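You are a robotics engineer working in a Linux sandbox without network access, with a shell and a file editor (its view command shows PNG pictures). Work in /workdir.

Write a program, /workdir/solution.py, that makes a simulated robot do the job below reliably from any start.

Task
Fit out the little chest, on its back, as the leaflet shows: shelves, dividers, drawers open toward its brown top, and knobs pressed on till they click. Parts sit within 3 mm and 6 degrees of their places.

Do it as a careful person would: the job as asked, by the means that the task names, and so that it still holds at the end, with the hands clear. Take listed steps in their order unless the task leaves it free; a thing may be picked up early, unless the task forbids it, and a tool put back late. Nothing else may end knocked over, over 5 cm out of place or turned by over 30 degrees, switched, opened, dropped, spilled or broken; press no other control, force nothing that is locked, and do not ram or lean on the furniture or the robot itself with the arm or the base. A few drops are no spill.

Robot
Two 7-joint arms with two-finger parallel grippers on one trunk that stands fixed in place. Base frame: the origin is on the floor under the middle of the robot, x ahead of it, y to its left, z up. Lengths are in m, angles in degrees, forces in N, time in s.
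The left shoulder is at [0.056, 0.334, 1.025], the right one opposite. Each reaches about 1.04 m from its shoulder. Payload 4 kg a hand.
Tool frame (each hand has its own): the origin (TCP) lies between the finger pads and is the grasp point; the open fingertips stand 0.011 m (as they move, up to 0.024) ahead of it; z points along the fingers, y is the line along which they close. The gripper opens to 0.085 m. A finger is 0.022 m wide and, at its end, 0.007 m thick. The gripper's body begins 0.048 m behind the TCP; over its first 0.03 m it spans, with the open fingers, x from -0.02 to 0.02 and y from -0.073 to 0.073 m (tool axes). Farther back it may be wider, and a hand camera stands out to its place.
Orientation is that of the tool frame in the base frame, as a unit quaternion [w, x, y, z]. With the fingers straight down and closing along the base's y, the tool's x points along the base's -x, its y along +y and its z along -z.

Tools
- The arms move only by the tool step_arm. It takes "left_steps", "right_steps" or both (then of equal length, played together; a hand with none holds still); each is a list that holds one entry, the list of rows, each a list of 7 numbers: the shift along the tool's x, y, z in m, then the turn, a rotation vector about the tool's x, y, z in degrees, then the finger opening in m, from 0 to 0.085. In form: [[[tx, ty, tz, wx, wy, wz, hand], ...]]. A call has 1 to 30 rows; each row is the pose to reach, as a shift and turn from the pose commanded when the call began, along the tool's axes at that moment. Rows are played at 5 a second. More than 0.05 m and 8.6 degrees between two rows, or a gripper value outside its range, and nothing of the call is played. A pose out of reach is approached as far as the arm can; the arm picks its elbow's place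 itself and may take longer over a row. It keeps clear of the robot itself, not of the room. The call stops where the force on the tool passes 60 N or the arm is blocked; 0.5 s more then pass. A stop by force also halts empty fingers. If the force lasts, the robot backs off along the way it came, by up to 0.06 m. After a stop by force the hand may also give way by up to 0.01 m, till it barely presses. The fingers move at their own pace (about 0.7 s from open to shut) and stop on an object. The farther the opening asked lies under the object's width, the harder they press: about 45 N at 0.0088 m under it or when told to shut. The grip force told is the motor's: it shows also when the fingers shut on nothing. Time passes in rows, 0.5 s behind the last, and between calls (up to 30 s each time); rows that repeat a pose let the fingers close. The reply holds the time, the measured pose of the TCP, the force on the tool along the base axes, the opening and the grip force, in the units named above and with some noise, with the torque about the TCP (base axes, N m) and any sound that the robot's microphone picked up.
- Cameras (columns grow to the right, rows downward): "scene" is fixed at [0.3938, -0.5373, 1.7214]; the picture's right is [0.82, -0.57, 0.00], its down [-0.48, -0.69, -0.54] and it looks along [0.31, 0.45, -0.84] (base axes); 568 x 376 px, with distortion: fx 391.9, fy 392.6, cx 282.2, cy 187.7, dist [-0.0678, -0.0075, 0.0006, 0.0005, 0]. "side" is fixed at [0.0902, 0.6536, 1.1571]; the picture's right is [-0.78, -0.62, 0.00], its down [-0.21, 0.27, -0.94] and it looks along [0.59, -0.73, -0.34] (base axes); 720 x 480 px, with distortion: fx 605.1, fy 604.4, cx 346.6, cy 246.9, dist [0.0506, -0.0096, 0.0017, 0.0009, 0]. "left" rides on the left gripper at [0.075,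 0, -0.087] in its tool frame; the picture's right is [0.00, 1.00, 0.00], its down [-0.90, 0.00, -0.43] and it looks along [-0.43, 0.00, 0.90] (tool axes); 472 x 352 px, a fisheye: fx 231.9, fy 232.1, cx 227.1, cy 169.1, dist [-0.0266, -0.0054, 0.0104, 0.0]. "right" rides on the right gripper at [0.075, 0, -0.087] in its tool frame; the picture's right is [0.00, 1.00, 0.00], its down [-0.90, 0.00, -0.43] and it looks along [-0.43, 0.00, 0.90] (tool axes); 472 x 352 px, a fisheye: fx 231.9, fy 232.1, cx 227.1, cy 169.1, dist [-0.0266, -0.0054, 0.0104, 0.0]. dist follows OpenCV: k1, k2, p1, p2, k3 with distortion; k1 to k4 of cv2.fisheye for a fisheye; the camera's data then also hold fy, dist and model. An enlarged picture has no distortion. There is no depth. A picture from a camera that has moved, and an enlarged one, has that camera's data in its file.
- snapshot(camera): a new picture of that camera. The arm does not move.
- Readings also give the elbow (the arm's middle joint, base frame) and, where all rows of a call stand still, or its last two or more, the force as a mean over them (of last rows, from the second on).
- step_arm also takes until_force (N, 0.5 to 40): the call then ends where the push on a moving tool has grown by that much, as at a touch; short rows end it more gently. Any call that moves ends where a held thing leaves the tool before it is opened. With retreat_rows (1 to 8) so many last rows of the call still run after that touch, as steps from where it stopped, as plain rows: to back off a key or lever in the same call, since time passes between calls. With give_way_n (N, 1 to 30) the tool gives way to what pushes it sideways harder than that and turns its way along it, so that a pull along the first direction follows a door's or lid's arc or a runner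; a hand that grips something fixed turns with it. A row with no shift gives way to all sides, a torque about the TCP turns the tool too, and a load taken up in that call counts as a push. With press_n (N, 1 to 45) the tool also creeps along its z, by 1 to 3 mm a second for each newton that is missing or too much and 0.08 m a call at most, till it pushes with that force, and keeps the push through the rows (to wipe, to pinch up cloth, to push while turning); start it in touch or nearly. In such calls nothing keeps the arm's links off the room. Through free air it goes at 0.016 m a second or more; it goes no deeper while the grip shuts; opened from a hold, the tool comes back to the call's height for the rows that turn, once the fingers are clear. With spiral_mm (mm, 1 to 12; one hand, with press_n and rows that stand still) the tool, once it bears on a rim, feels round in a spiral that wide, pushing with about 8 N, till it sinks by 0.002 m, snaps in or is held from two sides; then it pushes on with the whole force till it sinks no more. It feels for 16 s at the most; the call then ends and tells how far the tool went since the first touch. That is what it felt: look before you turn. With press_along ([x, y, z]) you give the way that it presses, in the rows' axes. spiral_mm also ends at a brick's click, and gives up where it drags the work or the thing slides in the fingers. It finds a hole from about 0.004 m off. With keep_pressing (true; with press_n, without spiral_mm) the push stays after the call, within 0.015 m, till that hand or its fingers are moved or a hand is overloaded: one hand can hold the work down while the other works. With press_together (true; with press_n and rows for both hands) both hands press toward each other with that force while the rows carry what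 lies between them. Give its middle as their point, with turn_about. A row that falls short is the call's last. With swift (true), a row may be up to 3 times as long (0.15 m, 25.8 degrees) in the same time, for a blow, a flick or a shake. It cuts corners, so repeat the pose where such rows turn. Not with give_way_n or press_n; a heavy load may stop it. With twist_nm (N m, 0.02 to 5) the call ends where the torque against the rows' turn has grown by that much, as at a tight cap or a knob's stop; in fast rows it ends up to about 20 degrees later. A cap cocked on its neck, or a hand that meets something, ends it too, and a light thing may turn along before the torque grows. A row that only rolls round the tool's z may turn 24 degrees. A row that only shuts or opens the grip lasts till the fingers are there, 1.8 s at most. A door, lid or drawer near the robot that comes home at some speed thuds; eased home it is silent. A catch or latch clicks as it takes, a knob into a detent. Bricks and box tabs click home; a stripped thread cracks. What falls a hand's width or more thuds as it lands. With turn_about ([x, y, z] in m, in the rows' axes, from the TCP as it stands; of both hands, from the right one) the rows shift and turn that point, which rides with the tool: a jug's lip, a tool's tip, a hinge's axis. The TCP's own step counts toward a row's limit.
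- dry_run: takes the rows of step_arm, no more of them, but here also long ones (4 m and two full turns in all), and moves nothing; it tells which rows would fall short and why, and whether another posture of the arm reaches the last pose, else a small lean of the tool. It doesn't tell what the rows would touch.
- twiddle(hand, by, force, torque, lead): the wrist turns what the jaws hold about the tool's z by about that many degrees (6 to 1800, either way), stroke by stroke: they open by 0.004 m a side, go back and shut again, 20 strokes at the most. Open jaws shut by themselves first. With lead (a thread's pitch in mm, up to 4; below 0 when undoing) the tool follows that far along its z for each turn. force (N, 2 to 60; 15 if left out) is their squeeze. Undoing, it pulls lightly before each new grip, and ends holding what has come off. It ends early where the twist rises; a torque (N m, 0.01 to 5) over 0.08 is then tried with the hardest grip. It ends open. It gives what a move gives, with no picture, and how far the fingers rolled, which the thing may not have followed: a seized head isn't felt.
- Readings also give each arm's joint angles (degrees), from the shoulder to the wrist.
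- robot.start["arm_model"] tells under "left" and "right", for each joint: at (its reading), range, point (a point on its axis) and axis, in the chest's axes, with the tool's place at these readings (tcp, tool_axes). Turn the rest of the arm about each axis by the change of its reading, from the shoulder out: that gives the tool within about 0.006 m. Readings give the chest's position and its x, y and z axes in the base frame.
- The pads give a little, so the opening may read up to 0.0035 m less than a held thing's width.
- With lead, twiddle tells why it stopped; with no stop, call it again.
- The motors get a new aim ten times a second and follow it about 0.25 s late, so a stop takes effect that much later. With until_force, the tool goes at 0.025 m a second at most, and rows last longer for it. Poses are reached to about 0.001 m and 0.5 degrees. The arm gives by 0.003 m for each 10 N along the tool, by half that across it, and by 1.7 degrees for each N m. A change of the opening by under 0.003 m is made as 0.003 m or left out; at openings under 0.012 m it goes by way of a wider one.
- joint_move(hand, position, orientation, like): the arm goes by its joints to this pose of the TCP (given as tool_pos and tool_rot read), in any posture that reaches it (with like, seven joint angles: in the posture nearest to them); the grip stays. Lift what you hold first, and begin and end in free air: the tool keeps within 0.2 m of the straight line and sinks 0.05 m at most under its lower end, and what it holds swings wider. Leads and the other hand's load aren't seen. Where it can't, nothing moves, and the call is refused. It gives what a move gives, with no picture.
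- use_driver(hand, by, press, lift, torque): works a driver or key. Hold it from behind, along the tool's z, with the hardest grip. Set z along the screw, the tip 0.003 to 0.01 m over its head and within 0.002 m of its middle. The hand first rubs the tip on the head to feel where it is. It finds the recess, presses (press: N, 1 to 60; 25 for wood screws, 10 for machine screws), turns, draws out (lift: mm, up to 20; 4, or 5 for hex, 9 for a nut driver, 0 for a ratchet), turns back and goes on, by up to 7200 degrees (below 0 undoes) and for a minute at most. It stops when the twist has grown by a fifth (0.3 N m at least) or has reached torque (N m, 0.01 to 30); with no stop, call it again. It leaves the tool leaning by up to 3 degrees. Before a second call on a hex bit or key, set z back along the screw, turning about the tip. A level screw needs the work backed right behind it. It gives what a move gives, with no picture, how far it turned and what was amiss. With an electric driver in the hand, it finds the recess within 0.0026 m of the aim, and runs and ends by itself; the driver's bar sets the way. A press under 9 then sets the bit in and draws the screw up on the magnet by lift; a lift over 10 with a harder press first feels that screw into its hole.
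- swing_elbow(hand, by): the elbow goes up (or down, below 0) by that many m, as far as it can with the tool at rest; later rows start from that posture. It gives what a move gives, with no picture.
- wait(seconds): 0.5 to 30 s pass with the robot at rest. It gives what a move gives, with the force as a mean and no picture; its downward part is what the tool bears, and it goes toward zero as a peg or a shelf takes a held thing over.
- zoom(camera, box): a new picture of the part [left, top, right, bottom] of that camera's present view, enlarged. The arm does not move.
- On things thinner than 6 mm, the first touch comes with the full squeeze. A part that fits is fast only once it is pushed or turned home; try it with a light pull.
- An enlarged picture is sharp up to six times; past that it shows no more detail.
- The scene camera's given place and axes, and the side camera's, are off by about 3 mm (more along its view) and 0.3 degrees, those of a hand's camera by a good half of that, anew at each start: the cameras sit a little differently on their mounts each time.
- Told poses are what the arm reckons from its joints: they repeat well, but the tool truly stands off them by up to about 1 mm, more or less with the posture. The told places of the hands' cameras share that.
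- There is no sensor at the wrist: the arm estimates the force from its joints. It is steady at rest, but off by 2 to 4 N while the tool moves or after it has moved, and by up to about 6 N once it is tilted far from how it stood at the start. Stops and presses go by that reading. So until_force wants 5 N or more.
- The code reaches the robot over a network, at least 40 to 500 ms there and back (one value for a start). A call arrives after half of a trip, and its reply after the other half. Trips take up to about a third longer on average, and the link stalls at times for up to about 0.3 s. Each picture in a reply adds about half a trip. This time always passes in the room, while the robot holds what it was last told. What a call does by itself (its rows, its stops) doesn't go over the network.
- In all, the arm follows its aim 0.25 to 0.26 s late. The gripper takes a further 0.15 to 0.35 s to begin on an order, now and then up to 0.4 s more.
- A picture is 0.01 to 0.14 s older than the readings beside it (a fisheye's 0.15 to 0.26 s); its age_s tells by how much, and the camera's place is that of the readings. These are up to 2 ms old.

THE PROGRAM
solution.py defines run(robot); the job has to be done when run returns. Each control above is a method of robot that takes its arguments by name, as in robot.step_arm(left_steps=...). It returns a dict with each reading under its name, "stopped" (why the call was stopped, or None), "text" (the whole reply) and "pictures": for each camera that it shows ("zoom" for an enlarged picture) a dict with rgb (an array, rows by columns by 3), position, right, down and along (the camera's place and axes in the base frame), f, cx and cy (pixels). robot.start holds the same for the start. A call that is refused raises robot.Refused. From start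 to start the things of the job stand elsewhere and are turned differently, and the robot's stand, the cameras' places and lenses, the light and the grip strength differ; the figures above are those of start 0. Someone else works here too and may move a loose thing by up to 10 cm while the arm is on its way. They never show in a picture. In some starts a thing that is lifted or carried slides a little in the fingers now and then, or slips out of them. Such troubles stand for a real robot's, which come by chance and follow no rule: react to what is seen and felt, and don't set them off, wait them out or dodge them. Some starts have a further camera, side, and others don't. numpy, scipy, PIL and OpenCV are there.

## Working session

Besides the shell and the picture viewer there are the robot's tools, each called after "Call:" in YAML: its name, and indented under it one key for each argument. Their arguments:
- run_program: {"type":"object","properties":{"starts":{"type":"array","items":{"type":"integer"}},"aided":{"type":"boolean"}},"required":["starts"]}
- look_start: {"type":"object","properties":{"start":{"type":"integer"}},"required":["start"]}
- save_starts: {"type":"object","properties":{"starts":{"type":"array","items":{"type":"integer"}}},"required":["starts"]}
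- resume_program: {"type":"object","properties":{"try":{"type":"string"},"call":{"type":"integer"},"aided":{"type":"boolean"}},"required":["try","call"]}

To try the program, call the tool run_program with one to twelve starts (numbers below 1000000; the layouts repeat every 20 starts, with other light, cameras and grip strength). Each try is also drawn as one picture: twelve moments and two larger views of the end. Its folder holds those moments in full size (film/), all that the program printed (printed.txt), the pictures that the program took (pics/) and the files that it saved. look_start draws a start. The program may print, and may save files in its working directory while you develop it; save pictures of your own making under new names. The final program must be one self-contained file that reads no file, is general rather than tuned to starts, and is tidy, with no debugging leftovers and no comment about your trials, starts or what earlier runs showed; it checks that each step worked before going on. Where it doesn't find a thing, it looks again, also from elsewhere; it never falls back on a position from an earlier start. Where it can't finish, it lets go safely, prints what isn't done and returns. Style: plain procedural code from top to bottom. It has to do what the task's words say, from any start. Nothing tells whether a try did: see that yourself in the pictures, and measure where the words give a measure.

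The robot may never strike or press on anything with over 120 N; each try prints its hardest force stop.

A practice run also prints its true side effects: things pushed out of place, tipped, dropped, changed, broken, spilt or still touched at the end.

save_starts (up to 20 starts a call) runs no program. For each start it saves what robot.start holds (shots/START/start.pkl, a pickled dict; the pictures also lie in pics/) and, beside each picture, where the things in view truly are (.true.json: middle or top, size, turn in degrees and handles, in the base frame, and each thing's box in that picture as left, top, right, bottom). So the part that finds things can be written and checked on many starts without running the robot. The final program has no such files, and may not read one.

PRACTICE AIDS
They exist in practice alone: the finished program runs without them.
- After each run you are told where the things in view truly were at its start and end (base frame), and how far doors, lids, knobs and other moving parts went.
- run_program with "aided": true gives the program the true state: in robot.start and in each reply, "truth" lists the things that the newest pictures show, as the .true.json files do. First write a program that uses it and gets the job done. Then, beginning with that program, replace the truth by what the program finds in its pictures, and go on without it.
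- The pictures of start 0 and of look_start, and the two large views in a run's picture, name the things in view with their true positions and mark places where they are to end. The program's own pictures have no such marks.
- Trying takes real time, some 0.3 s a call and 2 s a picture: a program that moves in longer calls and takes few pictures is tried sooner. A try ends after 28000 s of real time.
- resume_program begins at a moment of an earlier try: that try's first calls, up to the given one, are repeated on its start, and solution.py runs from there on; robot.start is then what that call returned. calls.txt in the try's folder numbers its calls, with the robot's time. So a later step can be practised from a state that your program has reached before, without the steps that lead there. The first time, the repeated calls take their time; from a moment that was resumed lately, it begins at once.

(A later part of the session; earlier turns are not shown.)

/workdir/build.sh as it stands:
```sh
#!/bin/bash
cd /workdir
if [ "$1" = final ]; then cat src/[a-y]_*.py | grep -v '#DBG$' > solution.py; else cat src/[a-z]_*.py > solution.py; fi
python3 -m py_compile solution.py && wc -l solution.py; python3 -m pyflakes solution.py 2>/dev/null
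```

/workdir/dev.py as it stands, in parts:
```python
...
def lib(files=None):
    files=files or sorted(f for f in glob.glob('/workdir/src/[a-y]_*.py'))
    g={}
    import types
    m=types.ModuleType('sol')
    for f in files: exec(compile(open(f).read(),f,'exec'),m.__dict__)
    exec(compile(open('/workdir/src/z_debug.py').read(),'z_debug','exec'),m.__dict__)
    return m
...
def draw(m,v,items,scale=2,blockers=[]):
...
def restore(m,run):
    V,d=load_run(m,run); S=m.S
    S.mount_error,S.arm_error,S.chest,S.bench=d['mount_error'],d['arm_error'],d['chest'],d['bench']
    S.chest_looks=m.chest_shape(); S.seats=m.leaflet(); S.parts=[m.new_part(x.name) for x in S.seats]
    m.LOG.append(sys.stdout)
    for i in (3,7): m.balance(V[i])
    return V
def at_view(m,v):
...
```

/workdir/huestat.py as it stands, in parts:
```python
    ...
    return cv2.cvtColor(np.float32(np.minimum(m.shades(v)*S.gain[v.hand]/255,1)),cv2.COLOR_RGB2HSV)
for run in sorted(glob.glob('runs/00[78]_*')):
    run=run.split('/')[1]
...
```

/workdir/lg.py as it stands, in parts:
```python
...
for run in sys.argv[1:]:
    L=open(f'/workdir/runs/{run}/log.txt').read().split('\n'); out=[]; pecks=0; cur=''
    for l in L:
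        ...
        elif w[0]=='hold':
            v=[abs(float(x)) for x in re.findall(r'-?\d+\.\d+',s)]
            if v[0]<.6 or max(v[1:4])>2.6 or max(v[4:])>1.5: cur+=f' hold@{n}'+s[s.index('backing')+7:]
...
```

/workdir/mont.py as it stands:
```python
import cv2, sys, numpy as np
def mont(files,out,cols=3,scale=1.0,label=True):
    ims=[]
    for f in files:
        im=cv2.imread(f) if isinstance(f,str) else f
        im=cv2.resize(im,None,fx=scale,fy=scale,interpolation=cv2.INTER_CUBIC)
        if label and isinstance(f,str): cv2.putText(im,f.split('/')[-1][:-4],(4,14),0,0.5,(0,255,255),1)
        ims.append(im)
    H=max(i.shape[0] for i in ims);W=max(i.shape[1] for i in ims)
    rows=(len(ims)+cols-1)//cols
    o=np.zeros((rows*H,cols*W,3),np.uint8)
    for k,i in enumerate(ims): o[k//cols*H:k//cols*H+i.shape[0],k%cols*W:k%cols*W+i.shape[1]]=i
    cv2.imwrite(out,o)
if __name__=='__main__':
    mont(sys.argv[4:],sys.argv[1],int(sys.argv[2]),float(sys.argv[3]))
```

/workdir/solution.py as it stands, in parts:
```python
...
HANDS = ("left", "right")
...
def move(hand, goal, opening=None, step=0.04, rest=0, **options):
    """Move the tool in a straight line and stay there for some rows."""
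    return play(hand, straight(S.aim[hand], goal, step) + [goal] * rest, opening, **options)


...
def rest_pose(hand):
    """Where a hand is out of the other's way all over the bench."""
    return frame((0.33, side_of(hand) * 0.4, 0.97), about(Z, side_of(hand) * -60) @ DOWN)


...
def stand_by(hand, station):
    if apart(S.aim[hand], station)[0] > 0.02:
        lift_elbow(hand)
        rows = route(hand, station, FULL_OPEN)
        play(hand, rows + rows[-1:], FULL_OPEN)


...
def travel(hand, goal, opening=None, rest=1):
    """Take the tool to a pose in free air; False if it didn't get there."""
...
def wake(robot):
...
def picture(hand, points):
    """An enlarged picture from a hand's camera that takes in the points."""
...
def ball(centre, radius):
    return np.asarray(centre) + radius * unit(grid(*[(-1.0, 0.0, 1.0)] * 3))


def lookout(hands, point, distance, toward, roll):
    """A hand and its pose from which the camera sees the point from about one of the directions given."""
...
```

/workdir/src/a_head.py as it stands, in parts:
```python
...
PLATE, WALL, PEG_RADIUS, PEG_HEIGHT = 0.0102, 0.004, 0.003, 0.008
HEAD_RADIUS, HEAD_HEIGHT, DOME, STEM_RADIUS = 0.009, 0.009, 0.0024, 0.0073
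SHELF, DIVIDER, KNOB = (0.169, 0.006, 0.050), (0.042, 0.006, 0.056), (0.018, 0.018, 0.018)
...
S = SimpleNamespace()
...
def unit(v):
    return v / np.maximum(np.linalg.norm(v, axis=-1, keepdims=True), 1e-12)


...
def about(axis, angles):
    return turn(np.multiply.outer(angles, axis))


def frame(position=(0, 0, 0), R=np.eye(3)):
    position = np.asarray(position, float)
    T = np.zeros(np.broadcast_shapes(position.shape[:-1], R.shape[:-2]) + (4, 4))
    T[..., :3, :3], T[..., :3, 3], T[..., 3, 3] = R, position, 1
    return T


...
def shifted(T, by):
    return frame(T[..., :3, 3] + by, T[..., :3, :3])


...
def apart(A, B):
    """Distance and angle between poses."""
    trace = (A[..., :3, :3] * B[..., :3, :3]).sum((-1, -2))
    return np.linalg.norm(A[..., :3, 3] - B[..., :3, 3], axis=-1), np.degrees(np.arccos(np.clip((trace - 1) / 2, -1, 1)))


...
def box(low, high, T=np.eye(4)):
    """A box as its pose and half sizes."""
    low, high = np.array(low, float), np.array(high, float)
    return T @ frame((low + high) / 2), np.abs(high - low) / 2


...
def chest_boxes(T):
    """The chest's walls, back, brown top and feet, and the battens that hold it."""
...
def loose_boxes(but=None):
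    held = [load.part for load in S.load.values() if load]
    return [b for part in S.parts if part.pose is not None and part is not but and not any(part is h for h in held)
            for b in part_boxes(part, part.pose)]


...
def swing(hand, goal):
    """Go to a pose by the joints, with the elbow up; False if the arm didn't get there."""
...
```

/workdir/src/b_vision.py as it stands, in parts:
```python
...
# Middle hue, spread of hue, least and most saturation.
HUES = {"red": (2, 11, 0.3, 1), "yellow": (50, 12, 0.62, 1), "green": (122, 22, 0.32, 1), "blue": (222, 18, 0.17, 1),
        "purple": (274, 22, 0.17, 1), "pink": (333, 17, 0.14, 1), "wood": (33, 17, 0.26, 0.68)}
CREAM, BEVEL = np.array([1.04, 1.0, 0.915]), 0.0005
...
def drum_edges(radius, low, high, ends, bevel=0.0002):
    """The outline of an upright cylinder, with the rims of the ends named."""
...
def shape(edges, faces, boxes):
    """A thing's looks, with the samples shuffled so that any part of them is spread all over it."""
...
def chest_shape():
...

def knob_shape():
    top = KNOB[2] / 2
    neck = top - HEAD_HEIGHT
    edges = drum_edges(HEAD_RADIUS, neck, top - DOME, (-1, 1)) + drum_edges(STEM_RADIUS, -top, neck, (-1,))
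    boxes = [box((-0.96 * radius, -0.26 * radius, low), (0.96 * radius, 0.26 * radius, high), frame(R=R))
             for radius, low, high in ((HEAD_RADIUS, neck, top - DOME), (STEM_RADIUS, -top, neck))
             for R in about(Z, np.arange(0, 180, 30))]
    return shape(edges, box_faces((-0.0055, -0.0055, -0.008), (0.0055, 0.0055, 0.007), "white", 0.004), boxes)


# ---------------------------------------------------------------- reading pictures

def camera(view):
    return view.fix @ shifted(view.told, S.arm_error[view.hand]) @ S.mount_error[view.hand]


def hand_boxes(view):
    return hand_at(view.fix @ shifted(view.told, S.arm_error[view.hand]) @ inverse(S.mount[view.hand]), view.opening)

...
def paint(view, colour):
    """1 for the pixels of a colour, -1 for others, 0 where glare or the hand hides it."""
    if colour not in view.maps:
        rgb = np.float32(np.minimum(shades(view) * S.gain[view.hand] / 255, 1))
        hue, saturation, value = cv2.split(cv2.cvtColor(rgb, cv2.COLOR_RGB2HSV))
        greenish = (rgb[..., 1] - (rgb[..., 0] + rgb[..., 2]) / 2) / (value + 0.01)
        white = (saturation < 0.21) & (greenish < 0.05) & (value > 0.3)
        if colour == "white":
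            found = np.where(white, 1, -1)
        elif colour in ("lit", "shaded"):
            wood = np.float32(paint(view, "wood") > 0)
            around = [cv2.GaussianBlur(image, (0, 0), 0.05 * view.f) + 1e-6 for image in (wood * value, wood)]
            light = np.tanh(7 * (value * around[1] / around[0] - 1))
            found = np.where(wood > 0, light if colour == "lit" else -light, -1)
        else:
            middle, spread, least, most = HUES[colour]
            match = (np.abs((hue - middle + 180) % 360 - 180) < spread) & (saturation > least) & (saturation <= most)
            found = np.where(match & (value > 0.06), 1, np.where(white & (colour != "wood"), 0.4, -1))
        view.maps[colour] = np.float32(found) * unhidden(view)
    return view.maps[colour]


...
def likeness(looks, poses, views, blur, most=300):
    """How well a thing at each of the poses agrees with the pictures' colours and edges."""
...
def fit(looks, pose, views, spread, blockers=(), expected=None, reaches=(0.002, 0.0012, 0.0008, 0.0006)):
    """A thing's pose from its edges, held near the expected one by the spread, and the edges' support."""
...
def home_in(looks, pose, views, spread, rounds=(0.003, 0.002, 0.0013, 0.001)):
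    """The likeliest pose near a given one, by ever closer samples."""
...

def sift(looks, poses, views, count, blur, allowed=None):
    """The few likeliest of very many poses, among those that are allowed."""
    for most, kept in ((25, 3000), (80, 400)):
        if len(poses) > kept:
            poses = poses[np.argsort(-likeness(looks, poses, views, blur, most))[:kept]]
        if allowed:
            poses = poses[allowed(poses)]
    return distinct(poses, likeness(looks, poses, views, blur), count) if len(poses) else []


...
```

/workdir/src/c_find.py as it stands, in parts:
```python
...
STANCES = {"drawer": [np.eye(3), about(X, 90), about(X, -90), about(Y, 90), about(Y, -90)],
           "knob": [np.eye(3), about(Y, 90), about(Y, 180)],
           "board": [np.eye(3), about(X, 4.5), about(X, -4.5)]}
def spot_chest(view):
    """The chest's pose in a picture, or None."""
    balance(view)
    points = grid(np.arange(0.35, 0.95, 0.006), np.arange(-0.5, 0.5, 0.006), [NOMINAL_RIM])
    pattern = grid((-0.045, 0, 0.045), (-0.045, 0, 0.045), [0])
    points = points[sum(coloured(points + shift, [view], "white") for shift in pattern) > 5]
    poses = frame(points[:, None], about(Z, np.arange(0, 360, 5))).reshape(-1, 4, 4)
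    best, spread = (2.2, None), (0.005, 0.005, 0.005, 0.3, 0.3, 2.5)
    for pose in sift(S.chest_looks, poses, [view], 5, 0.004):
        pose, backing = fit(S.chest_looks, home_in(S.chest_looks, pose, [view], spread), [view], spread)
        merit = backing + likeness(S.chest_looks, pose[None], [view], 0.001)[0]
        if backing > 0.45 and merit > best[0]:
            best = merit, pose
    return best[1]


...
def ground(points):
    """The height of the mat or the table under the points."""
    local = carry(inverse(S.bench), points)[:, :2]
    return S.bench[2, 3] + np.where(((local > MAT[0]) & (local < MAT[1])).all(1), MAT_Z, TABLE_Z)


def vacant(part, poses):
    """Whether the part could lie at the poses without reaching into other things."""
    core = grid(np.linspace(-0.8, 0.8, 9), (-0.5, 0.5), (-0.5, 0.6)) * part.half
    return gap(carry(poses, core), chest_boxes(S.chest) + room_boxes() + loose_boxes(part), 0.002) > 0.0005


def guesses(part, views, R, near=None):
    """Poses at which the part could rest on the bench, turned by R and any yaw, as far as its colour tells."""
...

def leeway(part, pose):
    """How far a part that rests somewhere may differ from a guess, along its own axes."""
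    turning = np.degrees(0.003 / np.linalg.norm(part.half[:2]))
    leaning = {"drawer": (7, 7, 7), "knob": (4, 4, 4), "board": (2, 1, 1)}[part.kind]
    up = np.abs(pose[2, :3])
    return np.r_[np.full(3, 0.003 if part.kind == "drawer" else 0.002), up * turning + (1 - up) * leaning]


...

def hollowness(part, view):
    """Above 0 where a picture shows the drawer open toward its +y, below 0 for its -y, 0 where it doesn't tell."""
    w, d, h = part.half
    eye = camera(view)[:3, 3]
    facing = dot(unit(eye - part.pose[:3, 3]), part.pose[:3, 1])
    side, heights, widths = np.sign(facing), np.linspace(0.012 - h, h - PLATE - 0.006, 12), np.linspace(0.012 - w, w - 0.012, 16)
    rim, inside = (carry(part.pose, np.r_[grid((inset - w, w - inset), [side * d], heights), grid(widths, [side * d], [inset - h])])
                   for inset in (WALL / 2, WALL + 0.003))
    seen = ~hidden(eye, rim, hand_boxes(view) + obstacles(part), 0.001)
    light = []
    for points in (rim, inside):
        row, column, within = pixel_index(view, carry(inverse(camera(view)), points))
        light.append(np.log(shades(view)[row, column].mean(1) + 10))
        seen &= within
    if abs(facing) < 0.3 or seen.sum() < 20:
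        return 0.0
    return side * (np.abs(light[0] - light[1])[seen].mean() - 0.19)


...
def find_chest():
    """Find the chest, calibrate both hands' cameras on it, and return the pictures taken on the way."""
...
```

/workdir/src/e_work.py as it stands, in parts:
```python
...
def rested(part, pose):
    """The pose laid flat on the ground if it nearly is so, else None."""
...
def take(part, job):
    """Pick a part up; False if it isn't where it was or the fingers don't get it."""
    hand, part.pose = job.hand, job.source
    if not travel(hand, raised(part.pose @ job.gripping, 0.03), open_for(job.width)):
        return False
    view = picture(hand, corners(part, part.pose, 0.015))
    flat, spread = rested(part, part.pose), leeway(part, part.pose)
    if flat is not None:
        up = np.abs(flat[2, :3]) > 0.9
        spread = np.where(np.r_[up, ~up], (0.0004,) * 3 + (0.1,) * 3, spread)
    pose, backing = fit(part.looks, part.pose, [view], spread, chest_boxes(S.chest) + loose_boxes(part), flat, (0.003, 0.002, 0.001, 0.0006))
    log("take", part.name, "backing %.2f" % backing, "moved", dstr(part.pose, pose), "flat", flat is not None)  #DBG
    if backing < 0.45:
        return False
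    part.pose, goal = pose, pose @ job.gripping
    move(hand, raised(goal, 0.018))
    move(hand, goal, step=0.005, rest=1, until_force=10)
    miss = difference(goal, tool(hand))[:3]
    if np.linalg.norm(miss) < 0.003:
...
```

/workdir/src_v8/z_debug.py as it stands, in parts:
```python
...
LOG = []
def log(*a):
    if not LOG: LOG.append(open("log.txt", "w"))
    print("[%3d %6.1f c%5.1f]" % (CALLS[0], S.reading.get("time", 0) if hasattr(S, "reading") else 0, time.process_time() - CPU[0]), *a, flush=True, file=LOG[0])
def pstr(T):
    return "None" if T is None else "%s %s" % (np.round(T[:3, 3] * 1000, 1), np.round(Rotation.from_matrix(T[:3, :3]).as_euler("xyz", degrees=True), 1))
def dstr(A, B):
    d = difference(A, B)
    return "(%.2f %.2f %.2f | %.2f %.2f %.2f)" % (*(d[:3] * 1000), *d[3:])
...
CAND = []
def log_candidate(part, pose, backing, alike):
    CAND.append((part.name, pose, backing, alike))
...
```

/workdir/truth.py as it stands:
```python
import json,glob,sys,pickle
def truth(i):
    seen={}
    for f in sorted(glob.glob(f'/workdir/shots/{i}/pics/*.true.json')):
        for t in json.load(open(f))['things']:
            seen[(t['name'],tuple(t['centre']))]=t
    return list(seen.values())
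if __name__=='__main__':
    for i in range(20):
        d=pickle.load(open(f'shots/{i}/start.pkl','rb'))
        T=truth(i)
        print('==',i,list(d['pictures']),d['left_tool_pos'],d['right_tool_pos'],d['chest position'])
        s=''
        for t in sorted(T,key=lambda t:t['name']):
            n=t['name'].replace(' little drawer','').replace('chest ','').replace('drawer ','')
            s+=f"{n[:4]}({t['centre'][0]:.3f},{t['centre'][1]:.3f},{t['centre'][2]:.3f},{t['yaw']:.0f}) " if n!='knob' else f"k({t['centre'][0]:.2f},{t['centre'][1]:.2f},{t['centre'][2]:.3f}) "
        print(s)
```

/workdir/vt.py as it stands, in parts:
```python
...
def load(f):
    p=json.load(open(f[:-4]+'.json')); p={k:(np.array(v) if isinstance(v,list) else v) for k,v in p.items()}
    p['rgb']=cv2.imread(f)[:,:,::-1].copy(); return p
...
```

```bash
cd /workdir && python3 - <<'E'
p='src/b_vision.py'; s=open(p).read()
s=s.replace('''HUES = {"red": (2, 11, 0.3, 1), "yellow": (50, 12, 0.62, 1), "green": (122, 22, 0.32, 1), "blue": (222, 18, 0.17, 1),
        "purple": (274, 22, 0.17, 1), "pink": (333, 17, 0.14, 1), "wood": (33, 17, 0.26, 0.68)}''',
'''HUES = {"red": (2, 11, 0.3, 1), "yellow": (50, 11, 0.6, 1), "green": (126, 22, 0.26, 1), "blue": (222, 18, 0.17, 1),
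        "purple": (271, 22, 0.17, 1), "pink": (333, 17, 0.14, 1), "wood": (33, 16, 0.24, 0.68)}''')
s=s.replace("(greenish < 0.05)","(greenish < 0.042)")
old=s[s.index("def knob_shape():"):s.index("# ---------------------------------------------------------------- reading pictures")]
new='''def knob_shape():
    top = KNOB[2] / 2
    neck = top - HEAD_HEIGHT
    edges = drum_edges(HEAD_RADIUS, neck, top - DOME, (-1, 1)) + drum_edges(STEM_RADIUS, -top, neck, (-1,))
    edges += [np.r_[R @ X * PEG_RADIUS - top * Z, R @ Y, -Z, -Z, 0, True] for R in about(Z, np.arange(0, 360, 24))]
    outline = np.array([(0.0045, -top), (0.0067, -top), (0.0067, neck), (0.0084, neck), (0.0084, top - DOME), (0.0055, top - 0.001), (0, top)])
    faces = []
    for R, (start, end) in product(about(Z, np.arange(0, 360, 30)), zip(outline, outline[1:])):
        for radius, height in start + np.outer((0.2, 0.8), end - start):
            out, up = unit(end - start)[::-1] * (1, -1)
            faces.append((np.r_[R @ (radius, 0, height), R @ (out, 0, up), radius * np.linalg.norm(end - start)], "white"))
    boxes = [box((-0.96 * radius, -0.26 * radius, low), (0.96 * radius, 0.26 * radius, high), frame(R=R))
             for radius, low, high in ((HEAD_RADIUS, neck, top - DOME), (STEM_RADIUS, -top, neck), (0.006, 0, top - 0.001))
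             for R in about(Z, np.arange(0, 180, 30))]
    return shape(edges, faces, boxes)


'''
s=s.replace(old,new)
open(p,'w').write(s)
E
cat > kset.py <<'E'
# close views of parts with the pose that a later successful take bore out
from dev import *
import os,re
def cases(m,kind,runs='runs/00[78]_*'):
    for run in sorted(glob.glob(runs)):
        run=run.split('/')[1]
        V=restore(m,run); m.LOG[:]=[open(os.devnull,'w')]
        L=open(f'runs/{run}/log.txt').read().split('\n'); last=None; insp=[]
        for l in L:
            w=l[l.find(']')+1:].split()
            if not w: continue
            if w[:2]==['.','view']: last=int(w[2])
            elif w[0]=='inspect': insp.append((last,w[1],w[2]!='None'))
            elif w[0]=='take':
                if float(w[3])>.45 and last+1<len(V):
                    k=[v[0] for h,v in V[last+1].load.items() if v]
                    if k and m.S.parts[k[0]].kind==kind:
                        for i,n,ok in insp[-2:]:
                            if n==w[1]: yield run,V,i,k[0],V[last+1].parts[k[0]][1],ok
                insp=[]
E
cat > ktest.py <<'E'
from kset import *
m=lib(); S=m.S; kind=sys.argv[1]
def cs():
    if kind=='knob':
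        V=restore(m,'008_start32'); m.LOG[:]=[open(os.devnull,'w')]
        for i,p in ((111,(.5368,-.2003,.7796)),(113,(.5368,-.2003,.7796)),(154,(.5368,-.2003,.7796)),(158,(.5368,-.2003,.7796)),(108,(.698,-.432,.771))):
            k=min((k for k,q in enumerate(V[i].parts) if q[0]=='knob' and q[1] is not None),key=lambda k:np.linalg.norm(V[i].parts[k][1][:3,3]-p))
            yield '008_start32',V,i,k,m.frame(p,m.about(m.X,90)),False
    yield from cases(m,kind)
n=0;t0=time.process_time(); B=[]
for run,V,i,k,true,ok in cs():
    v=V[i]; at_view(m,v); part=S.parts[k]; m.CAND.clear()
    spot=true[:3,3] if part.pose is None else part.pose[:3,3]
    pose=m.search(part,[v],m.STANCES[kind],(spot,(.025 if part.pose is not None else .13)+m.PLATE+part.half[2])); n+=1
    c=sorted([(round(float(b),2),round(float(a),2),round(float(1000*m.apart(p,true)[0]),1),round(float(np.degrees(np.arccos(np.clip(p[:3,2]@true[:3,2],-1,1)))))) for _,p,b,a in m.CAND],reverse=True)
    good=[x for x in c if x[2]<2 and x[3]<10]; bad=[x for x in c if x[2]>4 or x[3]>25]
    B.append((good[0][:2] if good else (0,0))+(bad[0][:2] if bad else (0,0)))
    if pose is None or m.apart(pose,true)[0]>.0015 or pose[:3,2]@true[:3,2]<.99 or not ok: print(run,i,part.name,ok,m.pstr(pose),'|',m.pstr(true),c[:4])
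print(n,(time.process_time()-t0)/n); B=np.array(B); print(np.percentile(B,[0,5,25,50,75,95,100],axis=0)); print(np.sort(B[:,0]+.4*B[:,1]-B[:,2]-.4*B[:,3])[:12])
E
python3 - <<'E'
p='/workdir/src/c_find.py'; s=open(p).read()
old=s[s.index("def leeway(part, pose):"):s.index("def hollowness(part, view):")]
new='''def leeway(part, pose, flat):
    """How far a part may differ from a guess, along its own axes; less so for one that lies flat on the ground."""
    turning = np.degrees(0.003 / np.linalg.norm(part.half[:2]))
    leaning = {"drawer": (7, 7, 7), "knob": (4, 4, 4), "board": (2, 1, 1)}[part.kind]
    up = np.abs(pose[2, :3])
    spread = np.r_[np.full(3, 0.003 if part.kind == "drawer" else 0.002), up * turning + (1 - up) * leaning]
    return np.where(np.r_[up > 0.9, up < 0.9] & flat, np.repeat((0.0004, 0.1), 3), spread)


def settle(part, guess, views, flat):
    """Improve a guess at a part's pose. Returns the pose and its merit, 0 if the pictures don't bear it out."""
    spread = leeway(part, guess, flat)
    pose = guess if part.kind == "knob" else home_in(part.looks, guess, views, spread)
    pose, backing = fit(part.looks, pose, views, 1.5 * spread, chest_boxes(S.chest) + loose_boxes(part))
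    alike = likeness(part.looks, pose[None], views, 0.001)[0]
    log_candidate(part, pose, backing, alike)  #DBG
    return pose, (backing + 0.4 * alike + 0.05 * flat) * (backing > 0.5 and alike > 0.3 and vacant(part, pose))


def search(part, views, stances, near=None):
    """The likeliest resting pose of a part in the pictures, or None."""
    small = part.kind == "knob"
    blur = 0.003 if part.kind == "drawer" else 0.002
    poses = [pose for R in stances for pose in sift(part.looks, guesses(part, views, R, near), views, blur, lambda T: vacant(part, T),
                                                    *((20 if abs(R[2, 2]) < 0.5 else 6, 0.002) if small else (3, 0.008)))]
    if not small and poses:
        poses = np.array(poses)[np.argsort(-likeness(part.looks, np.array(poses), views, blur))[:6]]
    found = [settle(part, pose, views, small) for pose in poses]
    pose, merit = max(found, key=lambda pair: pair[1], default=(None, 0))
    return pose if merit else None


'''
s=s.replace(old,new)
s=s.replace("sift(S.chest_looks, poses, [view], 5, 0.004)","sift(S.chest_looks, poses, [view], 0.004, None, 5, 0.008)")
open(p,'w').write(s)
p='/workdir/src/b_vision.py'; s=open(p).read()
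s=s.replace("def sift(looks, poses, views, count, blur, allowed=None):","def sift(looks, poses, views, blur, allowed, count, distance):")
s=s.replace("likeness(looks, poses, views, blur), count) if len(poses) else []","likeness(looks, poses, views, blur), count, distance) if len(poses) else []")
open(p,'w').write(s)
p='/workdir/src/e_work.py'; s=open(p).read()
old=s[s.index("    flat, spread = rested(part, part.pose), leeway(part, part.pose)"):s.index("    pose, backing = fit(part.looks, part.pose, [view], spread, chest_boxes(S.chest) + loose_boxes(part), flat")]
s=s.replace(old,'''    flat = rested(part, part.pose)
    spread = leeway(part, part.pose, flat is not None)
''')
open(p,'w').write(s)
E
python3 ktest.py knob
```

```text
008_start32 111 knob False [ 537.  -200.7  778.9] [179.5  90.   90.1] | [ 536.8 -200.3  779.6] [90.  0.  0.] [(0.73, 0.69, 0.9, 1), (0.44, 0.8, 1.8, 90), (0.38, 0.77, 2.0, 90), (0.38, 0.73, 1.9, 101)]
008_start32 113 knob False [ 538.  -200.6  778.8] [179.1  90.   89.8] | [ 536.8 -200.3  779.6] [90.  0.  0.] [(0.69, 0.66, 1.5, 1), (0.37, 0.72, 3.1, 90), (0.35, 0.73, 3.3, 92), (0.35, 0.72, 3.2, 90)]
008_start32 154 knob False [ 538.3 -201.4  778.7] [179.8  90.   90.7] | [ 536.8 -200.3  779.6] [90.  0.  0.] [(0.59, 0.42, 2.1, 1), (0.32, 0.35, 2.0, 177), (0.32, 0.35, 1.6, 154), (0.3, 0.35, 4.7, 90)]
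008_start32 158 knob False [ 536.3 -199.5  778.9] [-174.3   90.   114.2] | [ 536.8 -200.3  779.6] [90.  0.  0.] [(0.75, 0.82, 1.2, 18), (0.64, 0.82, 1.3, 21), (0.42, 0.61, 2.1, 149), (0.41, 0.77, 1.9, 90)]
008_start32 108 knob False [ 698.6 -431.3  769.9] [174.8  90.   92.3] | [ 698. -432.  771.] [90.  0.  0.] [(0.73, 0.49, 1.5, 8), (0.73, 0.49, 1.5, 8), (0.73, 0.47, 1.5, 8), (0.45, 0.45, 3.9, 90)]
008_start23 111 knob True [ 555.2 -326.4  783.8] [ 0. -0. -5.] | [ 553.3 -328.2  783.7] [   0.    0. -162.] [(0.74, 0.92, 2.5, 0), (0.74, 0.89, 2.5, 0), (0.73, 0.89, 2.5, 0), (0.73, 0.88, 2.5, 0)]
008_start23 125 knob True [630.4 250.6 783.9] [ 0.  -0.   1.3] | [629.8 247.8 783.8] [  -0.     0.  -172.3] [(0.74, 1.03, 2.9, 0), (0.74, 1.02, 2.9, 0), (0.74, 1.01, 2.9, 0), (0.56, 0.99, 2.5, 0)]
008_start23 131 knob True [623.3 288.3 784. ] [-0.  -0.  -3.3] | [621.8 290.8 783.9] [  0.    0.  149.8] [(0.78, 0.71, 2.9, 0), (0.77, 0.71, 2.9, 0), (0.39, 0.61, 2.1, 90), (0.38, 0.63, 1.8, 90)]
008_start23 141 knob True [530.5 111.6 783.9] [ 0.  -0.   0.9] | [528.2 110.  783.9] [  0.    0.  146.3] [(0.72, 0.91, 2.8, 0), (0.72, 0.89, 2.8, 0), (0.39, 0.69, 1.6, 90), (0.36, 0.6, 1.8, 90)]
008_start29 141 knob True [729.  305.  779.8] [-0. -0.  0.] | [728.6 306.4 779.3] [ -0.  -0. 135.] [(0.76, 0.64, 1.5, 0), (0.76, 0.63, 1.5, 0), (0.76, 0.63, 1.5, 0), (0.45, 0.63, 0.4, 90)]
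008_start32 113 knob False None | [ 767.6 -339.3  778.3] [ -0.    0.  149.1] []
008_start32 126 knob True [486.  218.  778.7] [-0.  -0.  -5.6] | [485.8 223.3 773.4] [  3.3 -19.8  89.3] [(0.7, 0.6, 7.5, 20), (0.7, 0.6, 7.4, 20), (0.39, 0.56, 6.0, 72), (0.37, 0.61, 5.7, 160)]
008_start33 127 knob True [461.9 232.  778.9] [-0.  -0.  -1.1] | [461.7 233.6 778.1] [ 0.1 -2.6 72.2] [(0.71, 0.62, 1.9, 3), (0.38, 0.58, 0.9, 92), (0.38, 0.57, 1.5, 92), (0.36, 0.62, 2.3, 177)]
57 1.2958862781754386
[[0.    0.    0.    0.   ]
 [0.    0.    0.338 0.45 ]
 [0.67  0.64  0.37  0.57 ]
 [0.69  0.69  0.38  0.62 ]
 [0.73  0.94  0.4   0.69 ]
 [0.762 1.024 0.49  0.822]
 [0.8   1.12  0.7   1.03 ]]
[-0.94  -0.664 -0.46  -0.148 -0.124 -0.12  -0.066  0.     0.042  0.136  0.216  0.246]
```

```bash
cd /workdir && grep -E "take knob|hold knob|inspect knob" runs/008_start23/log.txt | cut -c1-200; cat > t1.py <<'E'
from dev import *
import os
m=lib(); S=m.S
V=restore(m,'008_start23'); m.LOG[:]=[open(os.devnull,'w')]
ims=[]
for i in (125,131,141):
    k=[v[0] for h,v in V[i+2].load.items() if v][0]
    at_view(m,V[i]); part=S.parts[k]
    pose=m.search(part,[V[i]],m.STANCES['knob'],(part.pose[:3,3],.04))
    for v in V[i:i+2]:
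        ims.append(draw(m,v,[(part.looks,pose),(part.looks,V[i+2].parts[k][1])][:1],2)[130:830,130:830])
    ims.append(draw(m,v,[(part.looks,V[i+2].parts[k][1])],2)[130:830,130:830])
mont(ims,'v/a.png',3)
E
python3 t1.py
```

```text
[276  458.5 c 73.8] inspect knob [ 468.3 -328.9  784.1] [ 0.9 -0.6 -0. ] [(0.74, 1.02), (0.56, 1.11), (0.34, 0.64), (0.38, 0.68), (0.38, 0.7), (0.74, 0.99)]
[278  462.5 c 75.1] take knob backing 0.68 moved (1.27 -0.08 -0.42 | 0.48 -1.00 2.01) flat True
[285  471.4 c 75.3]    hold knob backing 0.68 (-1.20 -1.02 1.07 | -0.02 0.53 -0.00)
[298  494.1 c 76.1] inspect knob [ 555.5 -326.2  784.4] [ 0.7 -0.9 -0. ] [(0.77, 1.04), (0.43, 1.07), (0.37, 0.67), (0.41, 0.73), (0.4, 0.74), (0.77, 1.03)]
[300  498.0 c 77.6] take knob backing 0.67 moved (2.60 1.32 -0.55 | 0.41 -1.01 3.05) flat True
[307  506.5 c 77.8]    hold knob backing 0.73 (0.29 -0.61 -0.57 | -0.01 0.83 -0.00)
[316  525.1 c 78.5] inspect knob [464.8 108.4 785.1] [ 0.7 -0.8 -0. ] [(0.7, 1.09), (0.43, 1.1), (0.34, 0.74), (0.34, 0.73), (0.36, 0.77), (0.7, 1.1)]
[318  530.7 c 80.2] take knob backing 0.00 moved (0.02 0.02 -1.56 | 0.90 -0.56 -0.00) flat True
[320  533.2 c 80.7] inspect knob [462.7 302.5 784.6] [-0.3 -1.1  0. ] [(0.35, 0.92), (0.71, 0.78), (0.38, 0.57), (0.4, 0.54), (0.33, 0.57), (0.47, 0.78)]
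[322  536.8 c 82.1] take knob backing 0.65 moved (1.37 -0.86 -0.73 | -0.01 -1.10 -2.02) flat True
[329  545.5 c 82.3]    hold knob backing 0.64 (-0.56 -0.36 -0.92 | -0.03 0.72 0.00)
[337  557.9 c 83.1] inspect knob [630.6 251.  784.4] [ 1.2 -0.7 -0. ] [(0.55, 1.1), (0.77, 1.13), (0.41, 0.85), (0.41, 0.84), (0.42, 0.89), (0.77, 1.14)]
[339  562.9 c 84.4] take knob backing 0.68 moved (0.77 3.19 -0.53 | 1.12 -0.75 7.67) flat True
[346  572.3 c 84.7]    hold knob backing 0.70 (0.39 -0.87 -2.33 | 0.02 0.61 0.00)
[354  585.1 c 85.4] inspect knob [623.1 288.7 783.5] [ 1.3 -0.2 -0. ] [(0.73, 0.84), (0.51, 0.85), (0.41, 0.61), (0.42, 0.6), (0.21, 0.51), (0.52, 0.85)]
[356  589.0 c 86.4] take knob backing 0.70 moved (2.19 -1.19 0.30 | 1.20 0.50 -0.17) flat True
[363  598.3 c 86.7]    hold knob backing 0.70 (0.47 -0.41 -0.59 | -0.01 0.76 -0.00)
[371  610.6 c 87.4] inspect knob None [(0.22, -0.24), (0.27, -0.02), (0.52, 0.14), (0.2, -0.07), (0.22, -0.05), (0.28, -0.11)]
[373  613.1 c 87.9] inspect knob [529.9 111.4 782.4] [ 10.1 -15.8  -2.8] [(0.25, 0.71), (0.21, 0.83), (0.35, 0.66), (0.66, 0.97), (0.55, 1.04), (0.41, 0.74)]
[375  615.8 c 88.4] inspect knob [529.7 107.3 784.6] [-0.3 -0.5  0. ] [(0.5, 0.85), (0.78, 0.8), (0.43, 0.55), (0.23, 0.53), (0.25, 0.33), (0.5, 0.84)]
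[378  629.8 c 89.6] take knob backing 0.16 moved (-0.31 -1.35 -1.07 | -0.53 -0.30 -0.00) flat True
[381  639.5 c 90.1] inspect knob [531.  112.  784.9] [ 1.1 -0.8 -0. ] [(0.75, 0.99), (0.48, 0.87), (0.43, 0.77), (0.42, 0.77), (0.4, 0.73), (0.43, 0.89)]
[383  644.5 c 91.2] take knob backing 0.75 moved (0.66 3.41 -0.98 | 1.33 0.09 11.33) flat True
[390  653.6 c 91.5]    hold knob backing 0.69 (0.09 -0.44 -0.97 | -0.01 0.20 -0.00)
```

View /workdir/v/a.png

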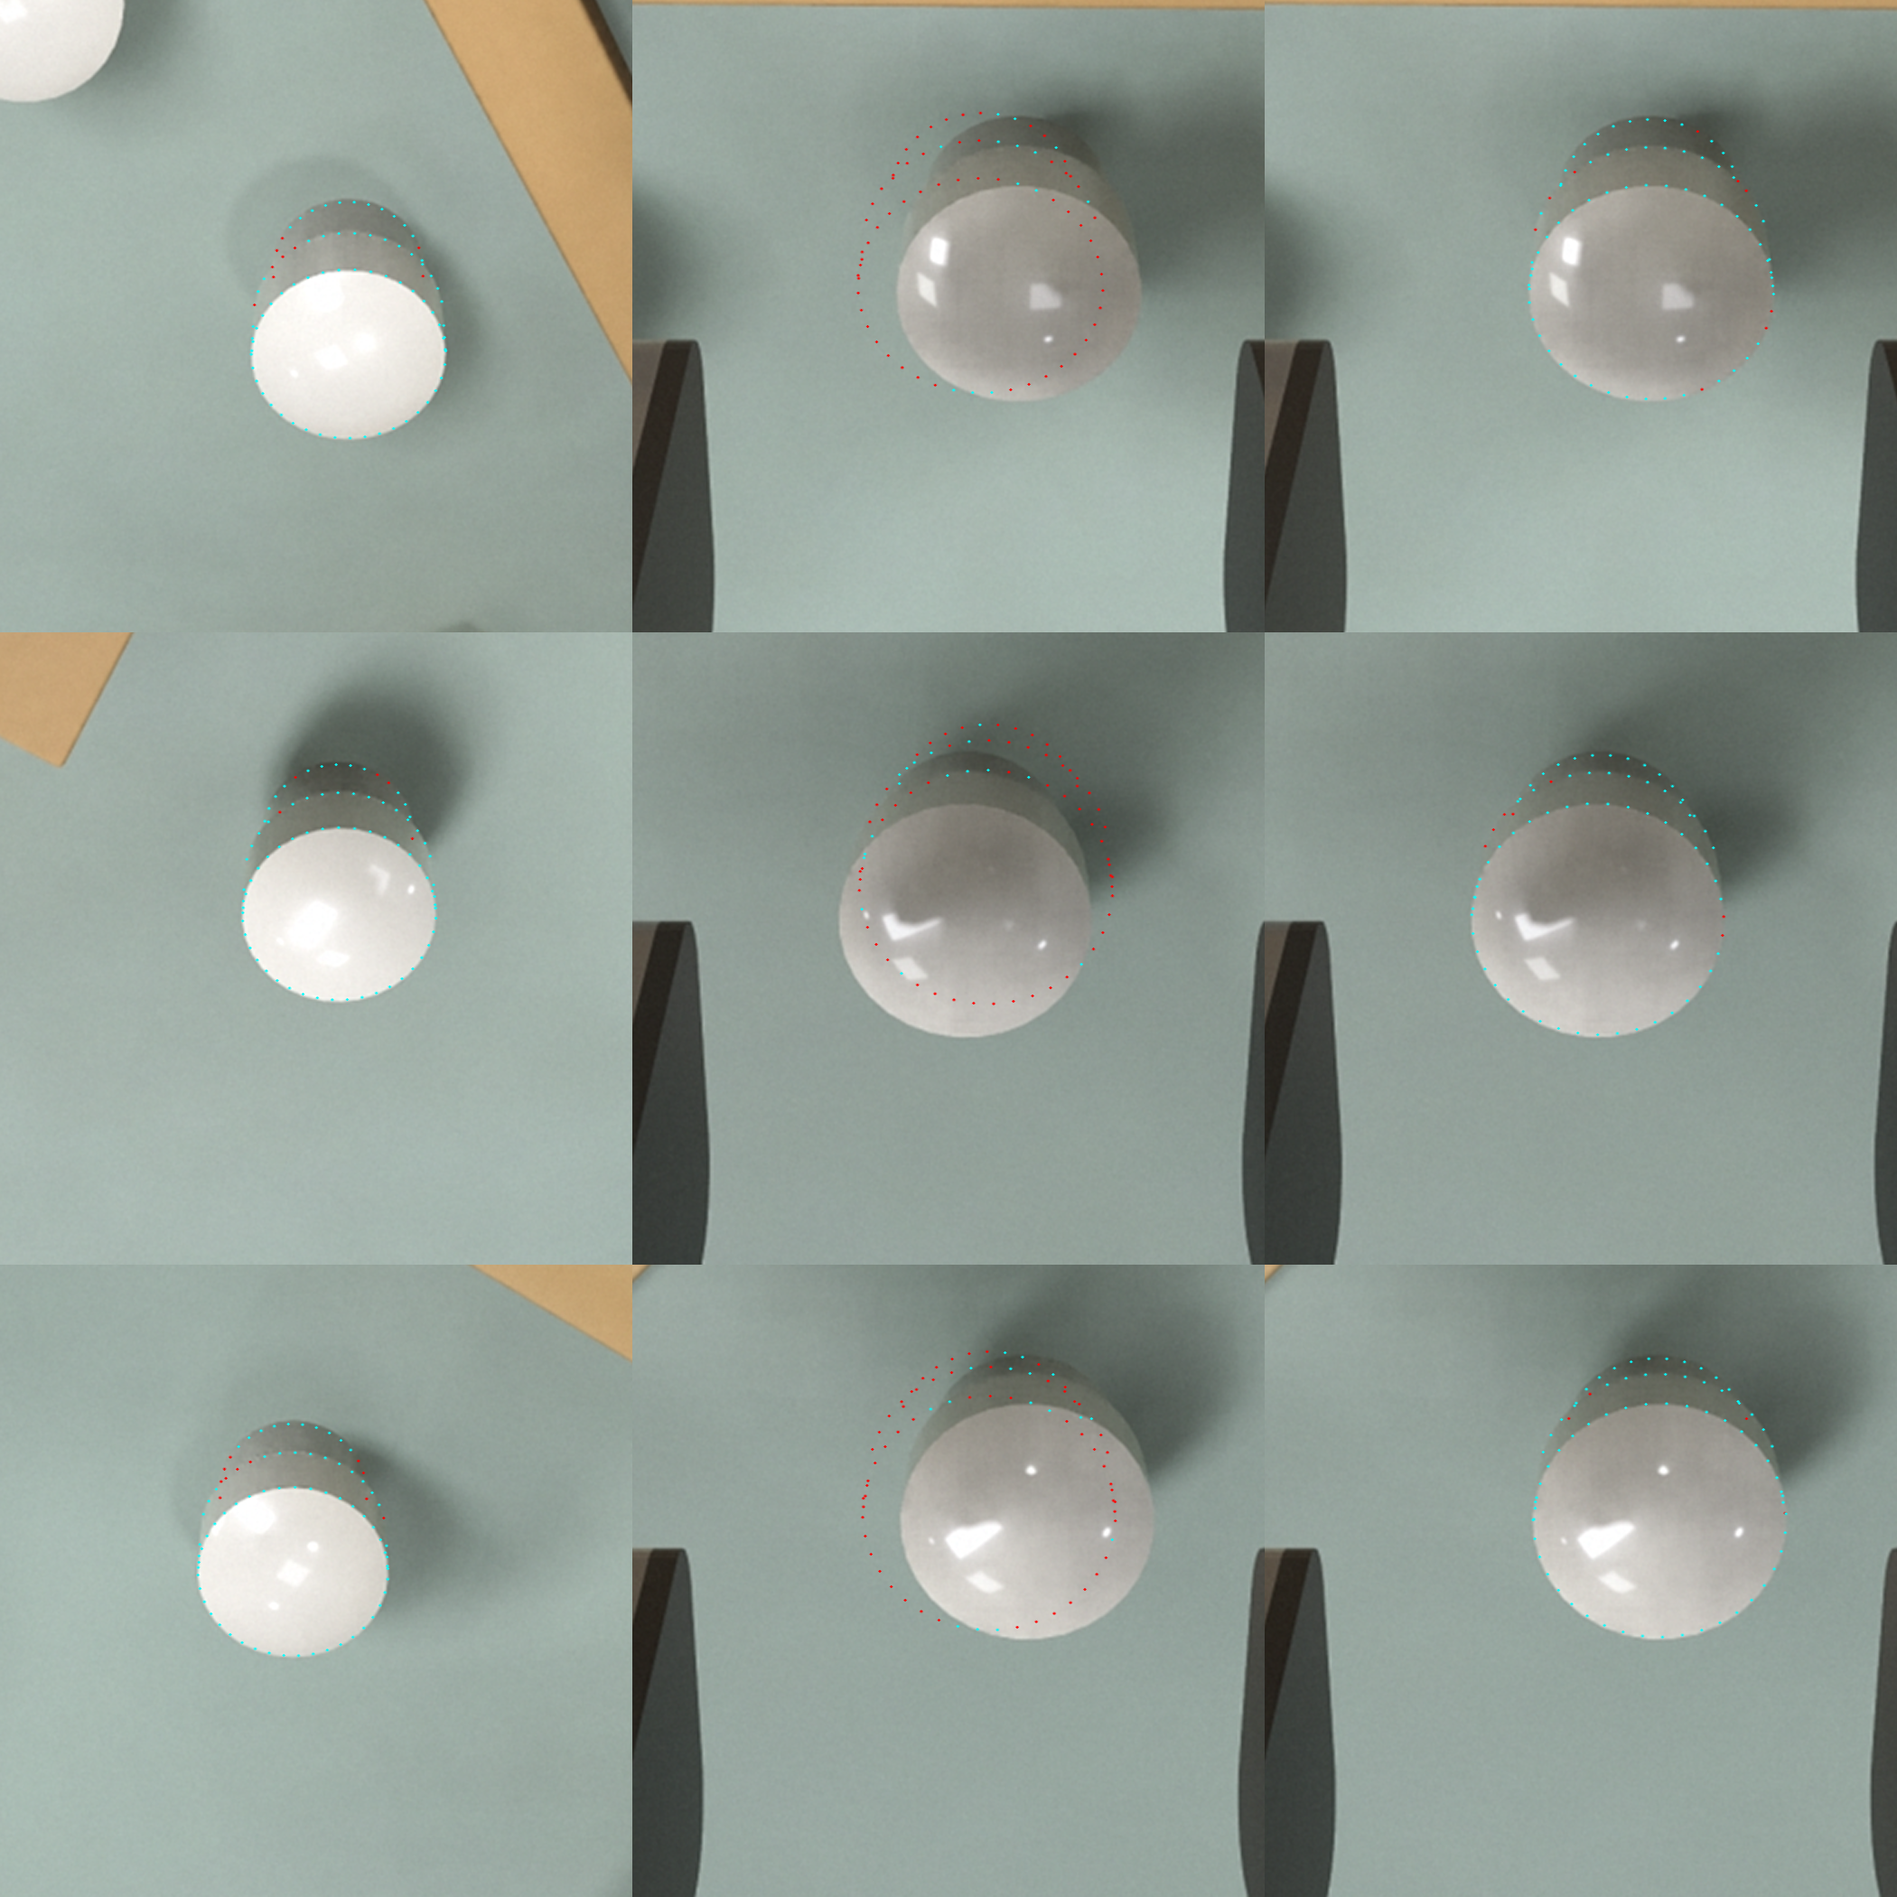

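```bash
cd /workdir && cat > t2.py <<'E'
from dev import *
import os,re
m=lib(); S=m.S
for run in sorted(glob.glob('runs/008_*')):
    run=run.split('/')[1]
    V=restore(m,run); m.LOG[:]=[open(os.devnull,'w')]
    d=[m.apart(m.shifted(v.told,S.arm_error[v.hand]),v.tools[v.hand]@S.mount[v.hand]) for v in V[10:]]
    d=np.array(d)*(1000,1)
    mv=[np.linalg.norm([float(x) for x in re.findall(r'-?\d+\.\d+',l[l.index('moved'):])[:3]]) for l in open(f'runs/{run}/log.txt') if '] take' in l]
    ages=[json.load(open(v.file[:-4]+'.json')).get('age_s') for v in V[10:14]]
    print(run,np.round(np.percentile(d,[50,90,100],axis=0).T,2).tolist(),'take moved',np.round(np.percentile(mv,[50,90]),1),ages)
E
python3 t2.py; sed -n 336,341p runs/008_start23/calls.txt | cut -c1-250; grep -E "^\[33[5-9] " runs/008_start23/log.txt | cut -c1-220; grep -E "\] chest" runs/008_start2[1-9]/log.txt | grep arm
```

```text
008_start21 [[1.29, 2.86, 3.15], [0.08, 0.12, 0.17]] take moved [1.8 2.9] [0.229, 0.216, 0.2, 0.215]
008_start22 [[1.56, 2.47, 2.93], [0.1, 0.15, 0.2]] take moved [1.4 2.7] [0.237, 0.216, 0.208, 0.235]
008_start23 [[0.93, 2.02, 2.6], [0.29, 0.4, 0.47]] take moved [3.2 3.6] [0.212, 0.201, 0.222, 0.184]
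336 557.9 s step_arm
337 558.3 s zoom
338 562.9 s step_arm
339 563.0 s zoom
340 564.2 s step_arm
341 565.9 s step_arm
[335  554.8 c 82.4]    . view 124 right f963
[335  554.8 c 82.5]    chest right backing 0.94 (-1.11 -2.14 -0.16 | 0.03 -0.00 -0.06)
[335  554.8 c 82.5]    best knob [0.65 0.58]
[335  554.8 c 82.5]    seated? knob (0.57 0.40 0.26 | -0.12 0.18 0.00)
[335  554.8 c 82.5] DONE knob
[336  557.9 c 82.7]    . l n8 [0.632 0.254 0.894] err [ 0.5  0.2 -0.3] 0.2 F [-1.7, -1.4, 1.0] M [0.35, -0.34, 0.06] w85.3 q [14, 58, -27, 84, -48] ey0.31   
[337  557.9 c 82.7]    . view 125 left f1102
[337  557.9 c 83.1] inspect knob [630.6 251.  784.4] [ 1.2 -0.7 -0. ] [(0.55, 1.1), (0.77, 1.13), (0.41, 0.85), (0.41, 0.84), (0.42, 0.89), (0.77, 1.14)]
[337  557.9 c 84.3] JOB knob left cost 0.6 w18 tilt 1,0 seat [579.2 -91.2 855.9] [ -0.  -0. 135.]
[338  562.9 c 84.3]    . l n11 [0.631 0.25  0.835] err [ 0.5 -0.4 -0. ] 0.1 F [-0.1, 0.2, 2.0] M [-0.01, -0.02, -0.18] w32.1 q [10, 75, -7, 57, -3] ey0.26   
[339  562.9 c 84.4]    . view 126 left f1126
[339  562.9 c 84.4] take knob backing 0.68 moved (0.77 3.19 -0.53 | 1.12 -0.75 7.67) flat True
runs/008_start21/log.txt:[ 23   55.5 c  1.8] chest [679.9 -49.9 828.7] [-0.  0. -0.] arm [0.56 0.97 0.23] ['(-2.15 0.68 -0.41 | -0.11 -0.06 0.11)', '(0.44 0.46 0.79 | 0.06 0.04 -0.14)']
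runs/008_start22/log.txt:[ 22   52.0 c  1.8] chest [629.4  49.3 831.4] [-0.   0.  -0.1] arm [-0.68 -0.65 -0.09] ['(0.68 -0.69 0.09 | -0.13 0.15 0.16)', '(0.68 0.88 0.18 | 0.07 0.10 -0.05)']
runs/008_start23/log.txt:[ 23   55.2 c  1.9] chest [579.2 -49.2 836. ] [ 0.  0. -0.] arm [-0.36  0.06 -0.39] ['(-1.06 2.90 2.36 | -0.08 0.03 -0.01)', '(2.42 1.98 -0.72 | -0.02 0.30 0.14)']
runs/008_start24/log.txt:[ 47   67.7 c  1.8] chest [679.    0.4 830.4] [0.  0.  0.1] arm [-0.96  0.69  0.41] ['(-1.98 -1.85 -2.81 | -0.02 -0.06 -0.14)', '(0.12 -0.21 1.81 | -0.12 0.07 0.10)']
runs/008_start25/log.txt:[ 29   49.2 c  1.8] chest [629.3  50.6 829.7] [0. 0. 0.] arm [-0.38  0.33  0.43] ['(0.49 -0.78 -2.30 | 0.19 0.03 -0.07)', '(1.62 0.14 1.46 | -0.02 0.08 -0.00)']
runs/008_start26/log.txt:[ 23   51.2 c  1.9] chest [580.2  -2.2 828.6] [-0.  0.  0.] arm [ 0.39 -0.6   0.17] ['(0.91 0.09 -0.52 | -0.05 -0.06 -0.02)', '(0.44 0.24 0.61 | -0.06 0.00 0.01)']
runs/008_start27/log.txt:[ 21   49.2 c  1.8] chest [678.8  99.7 831.2] [-0.   0.   0.1] arm [-0.59 -0.31  0.25] ['(-0.43 0.15 -1.16 | 0.08 0.01 0.01)', '(-0.09 -0.32 1.03 | 0.00 0.00 0.04)']
runs/008_start28/log.txt:[ 23   51.8 c  1.9] chest [630.1 100.  831.9] [ 0.  0. -0.] arm [ 0.86  0.19 -0.13] ['(2.07 0.56 0.57 | -0.03 0.11 0.02)', '(-0.82 1.77 -0.10 | -0.02 -0.04 -0.09)']
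runs/008_start29/log.txt:[ 24   52.8 c  1.7] chest [680.  -50.9 831.8] [-0.   0.   0.1] arm [ 0.59 -0.75  0.04] ['(0.75 0.01 0.18 | 0.03 0.04 0.04)', '(-0.78 1.49 0.34 | -0.19 -0.07 0.11)']Traceback (most recent call last):
  File "/workdir/t2.py", line 11, in <module>
    print(run,np.round(np.percentile(d,[50,90,100],axis=0).T,2).tolist(),'take moved',np.round(np.percentile(mv,[50,90]),1),ages)
                                                                                               ~~~~~~~~~~~~~^^^^^^^^^^^^
    return _quantile_unchecked(
        a, q, axis, out, overwrite_input, method, keepdims, weights)
    return _ureduce(a,
                    func=_quantile_ureduce_func,
    ...<5 lines>...
                    overwrite_input=overwrite_input,
                    method=method)
    r = func(a, **kwargs)
    result = _quantile(arr,
                       quantiles=q,
    ...<2 lines>...
                       out=out,
                       weights=wgt)
    slices_having_nans = np.isnan(arr[-1, ...])
                                  ~~~^^^^^^^^^
IndexError: index -1 is out of bounds for axis 0 with size 0
```

```bash
cd /workdir && ./build.sh && cat >> solution.py <<'E'

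def run(robot):
    wake(robot)
    S.chest_looks, S.rounds = chest_shape(), 0
    views = find_chest()
    log("chest", pstr(S.chest), "arm", np.round(S.arm_error["left"] * 1000, 2), [dstr(np.eye(4), S.mount_error[h]) for h in HANDS])
    hand = "left"
    c = S.chest[:3, 3]
    stand_by("right", rest_pose("right"))
    found = lookout([hand], c, 0.25, Z, 0)
    goal = found[1]
    def two(tag):
        t0 = S.reading["time"]
        out = []
        for k in range(3):
            v = picture(hand, ball(c, 0.12))
            pose, b = fit(S.chest_looks, S.chest, [v], (0.003, 0.003, 0.003, 0.3, 0.3, 0.3), reaches=(0.004, 0.003, 0.002, 0.001, 0.0006))
            out.append(dstr(S.chest, pose) + " %.2f" % b)
            if k == 1: S.robot.wait(seconds=1.5)
        print(tag, *out)
    for rest in (0, 1, 2, 3):
        travel(hand, shifted(goal, (0, 0.1, 0.06)))
        move(hand, goal, rest=rest)
        two("line rest %d" % rest)
    for rest in (0, 1):
        travel(hand, shifted(goal, (0, 0.25, 0.0)))
        swing(hand, goal)
        if rest: move(hand, goal)
        two("swing rest %d" % rest)
    for rest in (0, 1):
        travel(hand, goal @ frame(R=about(Z, 90)))
        swing(hand, goal)
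        if rest: move(hand, goal)
        two("roll rest %d" % rest)
E
```

```text
1733 solution.py
```

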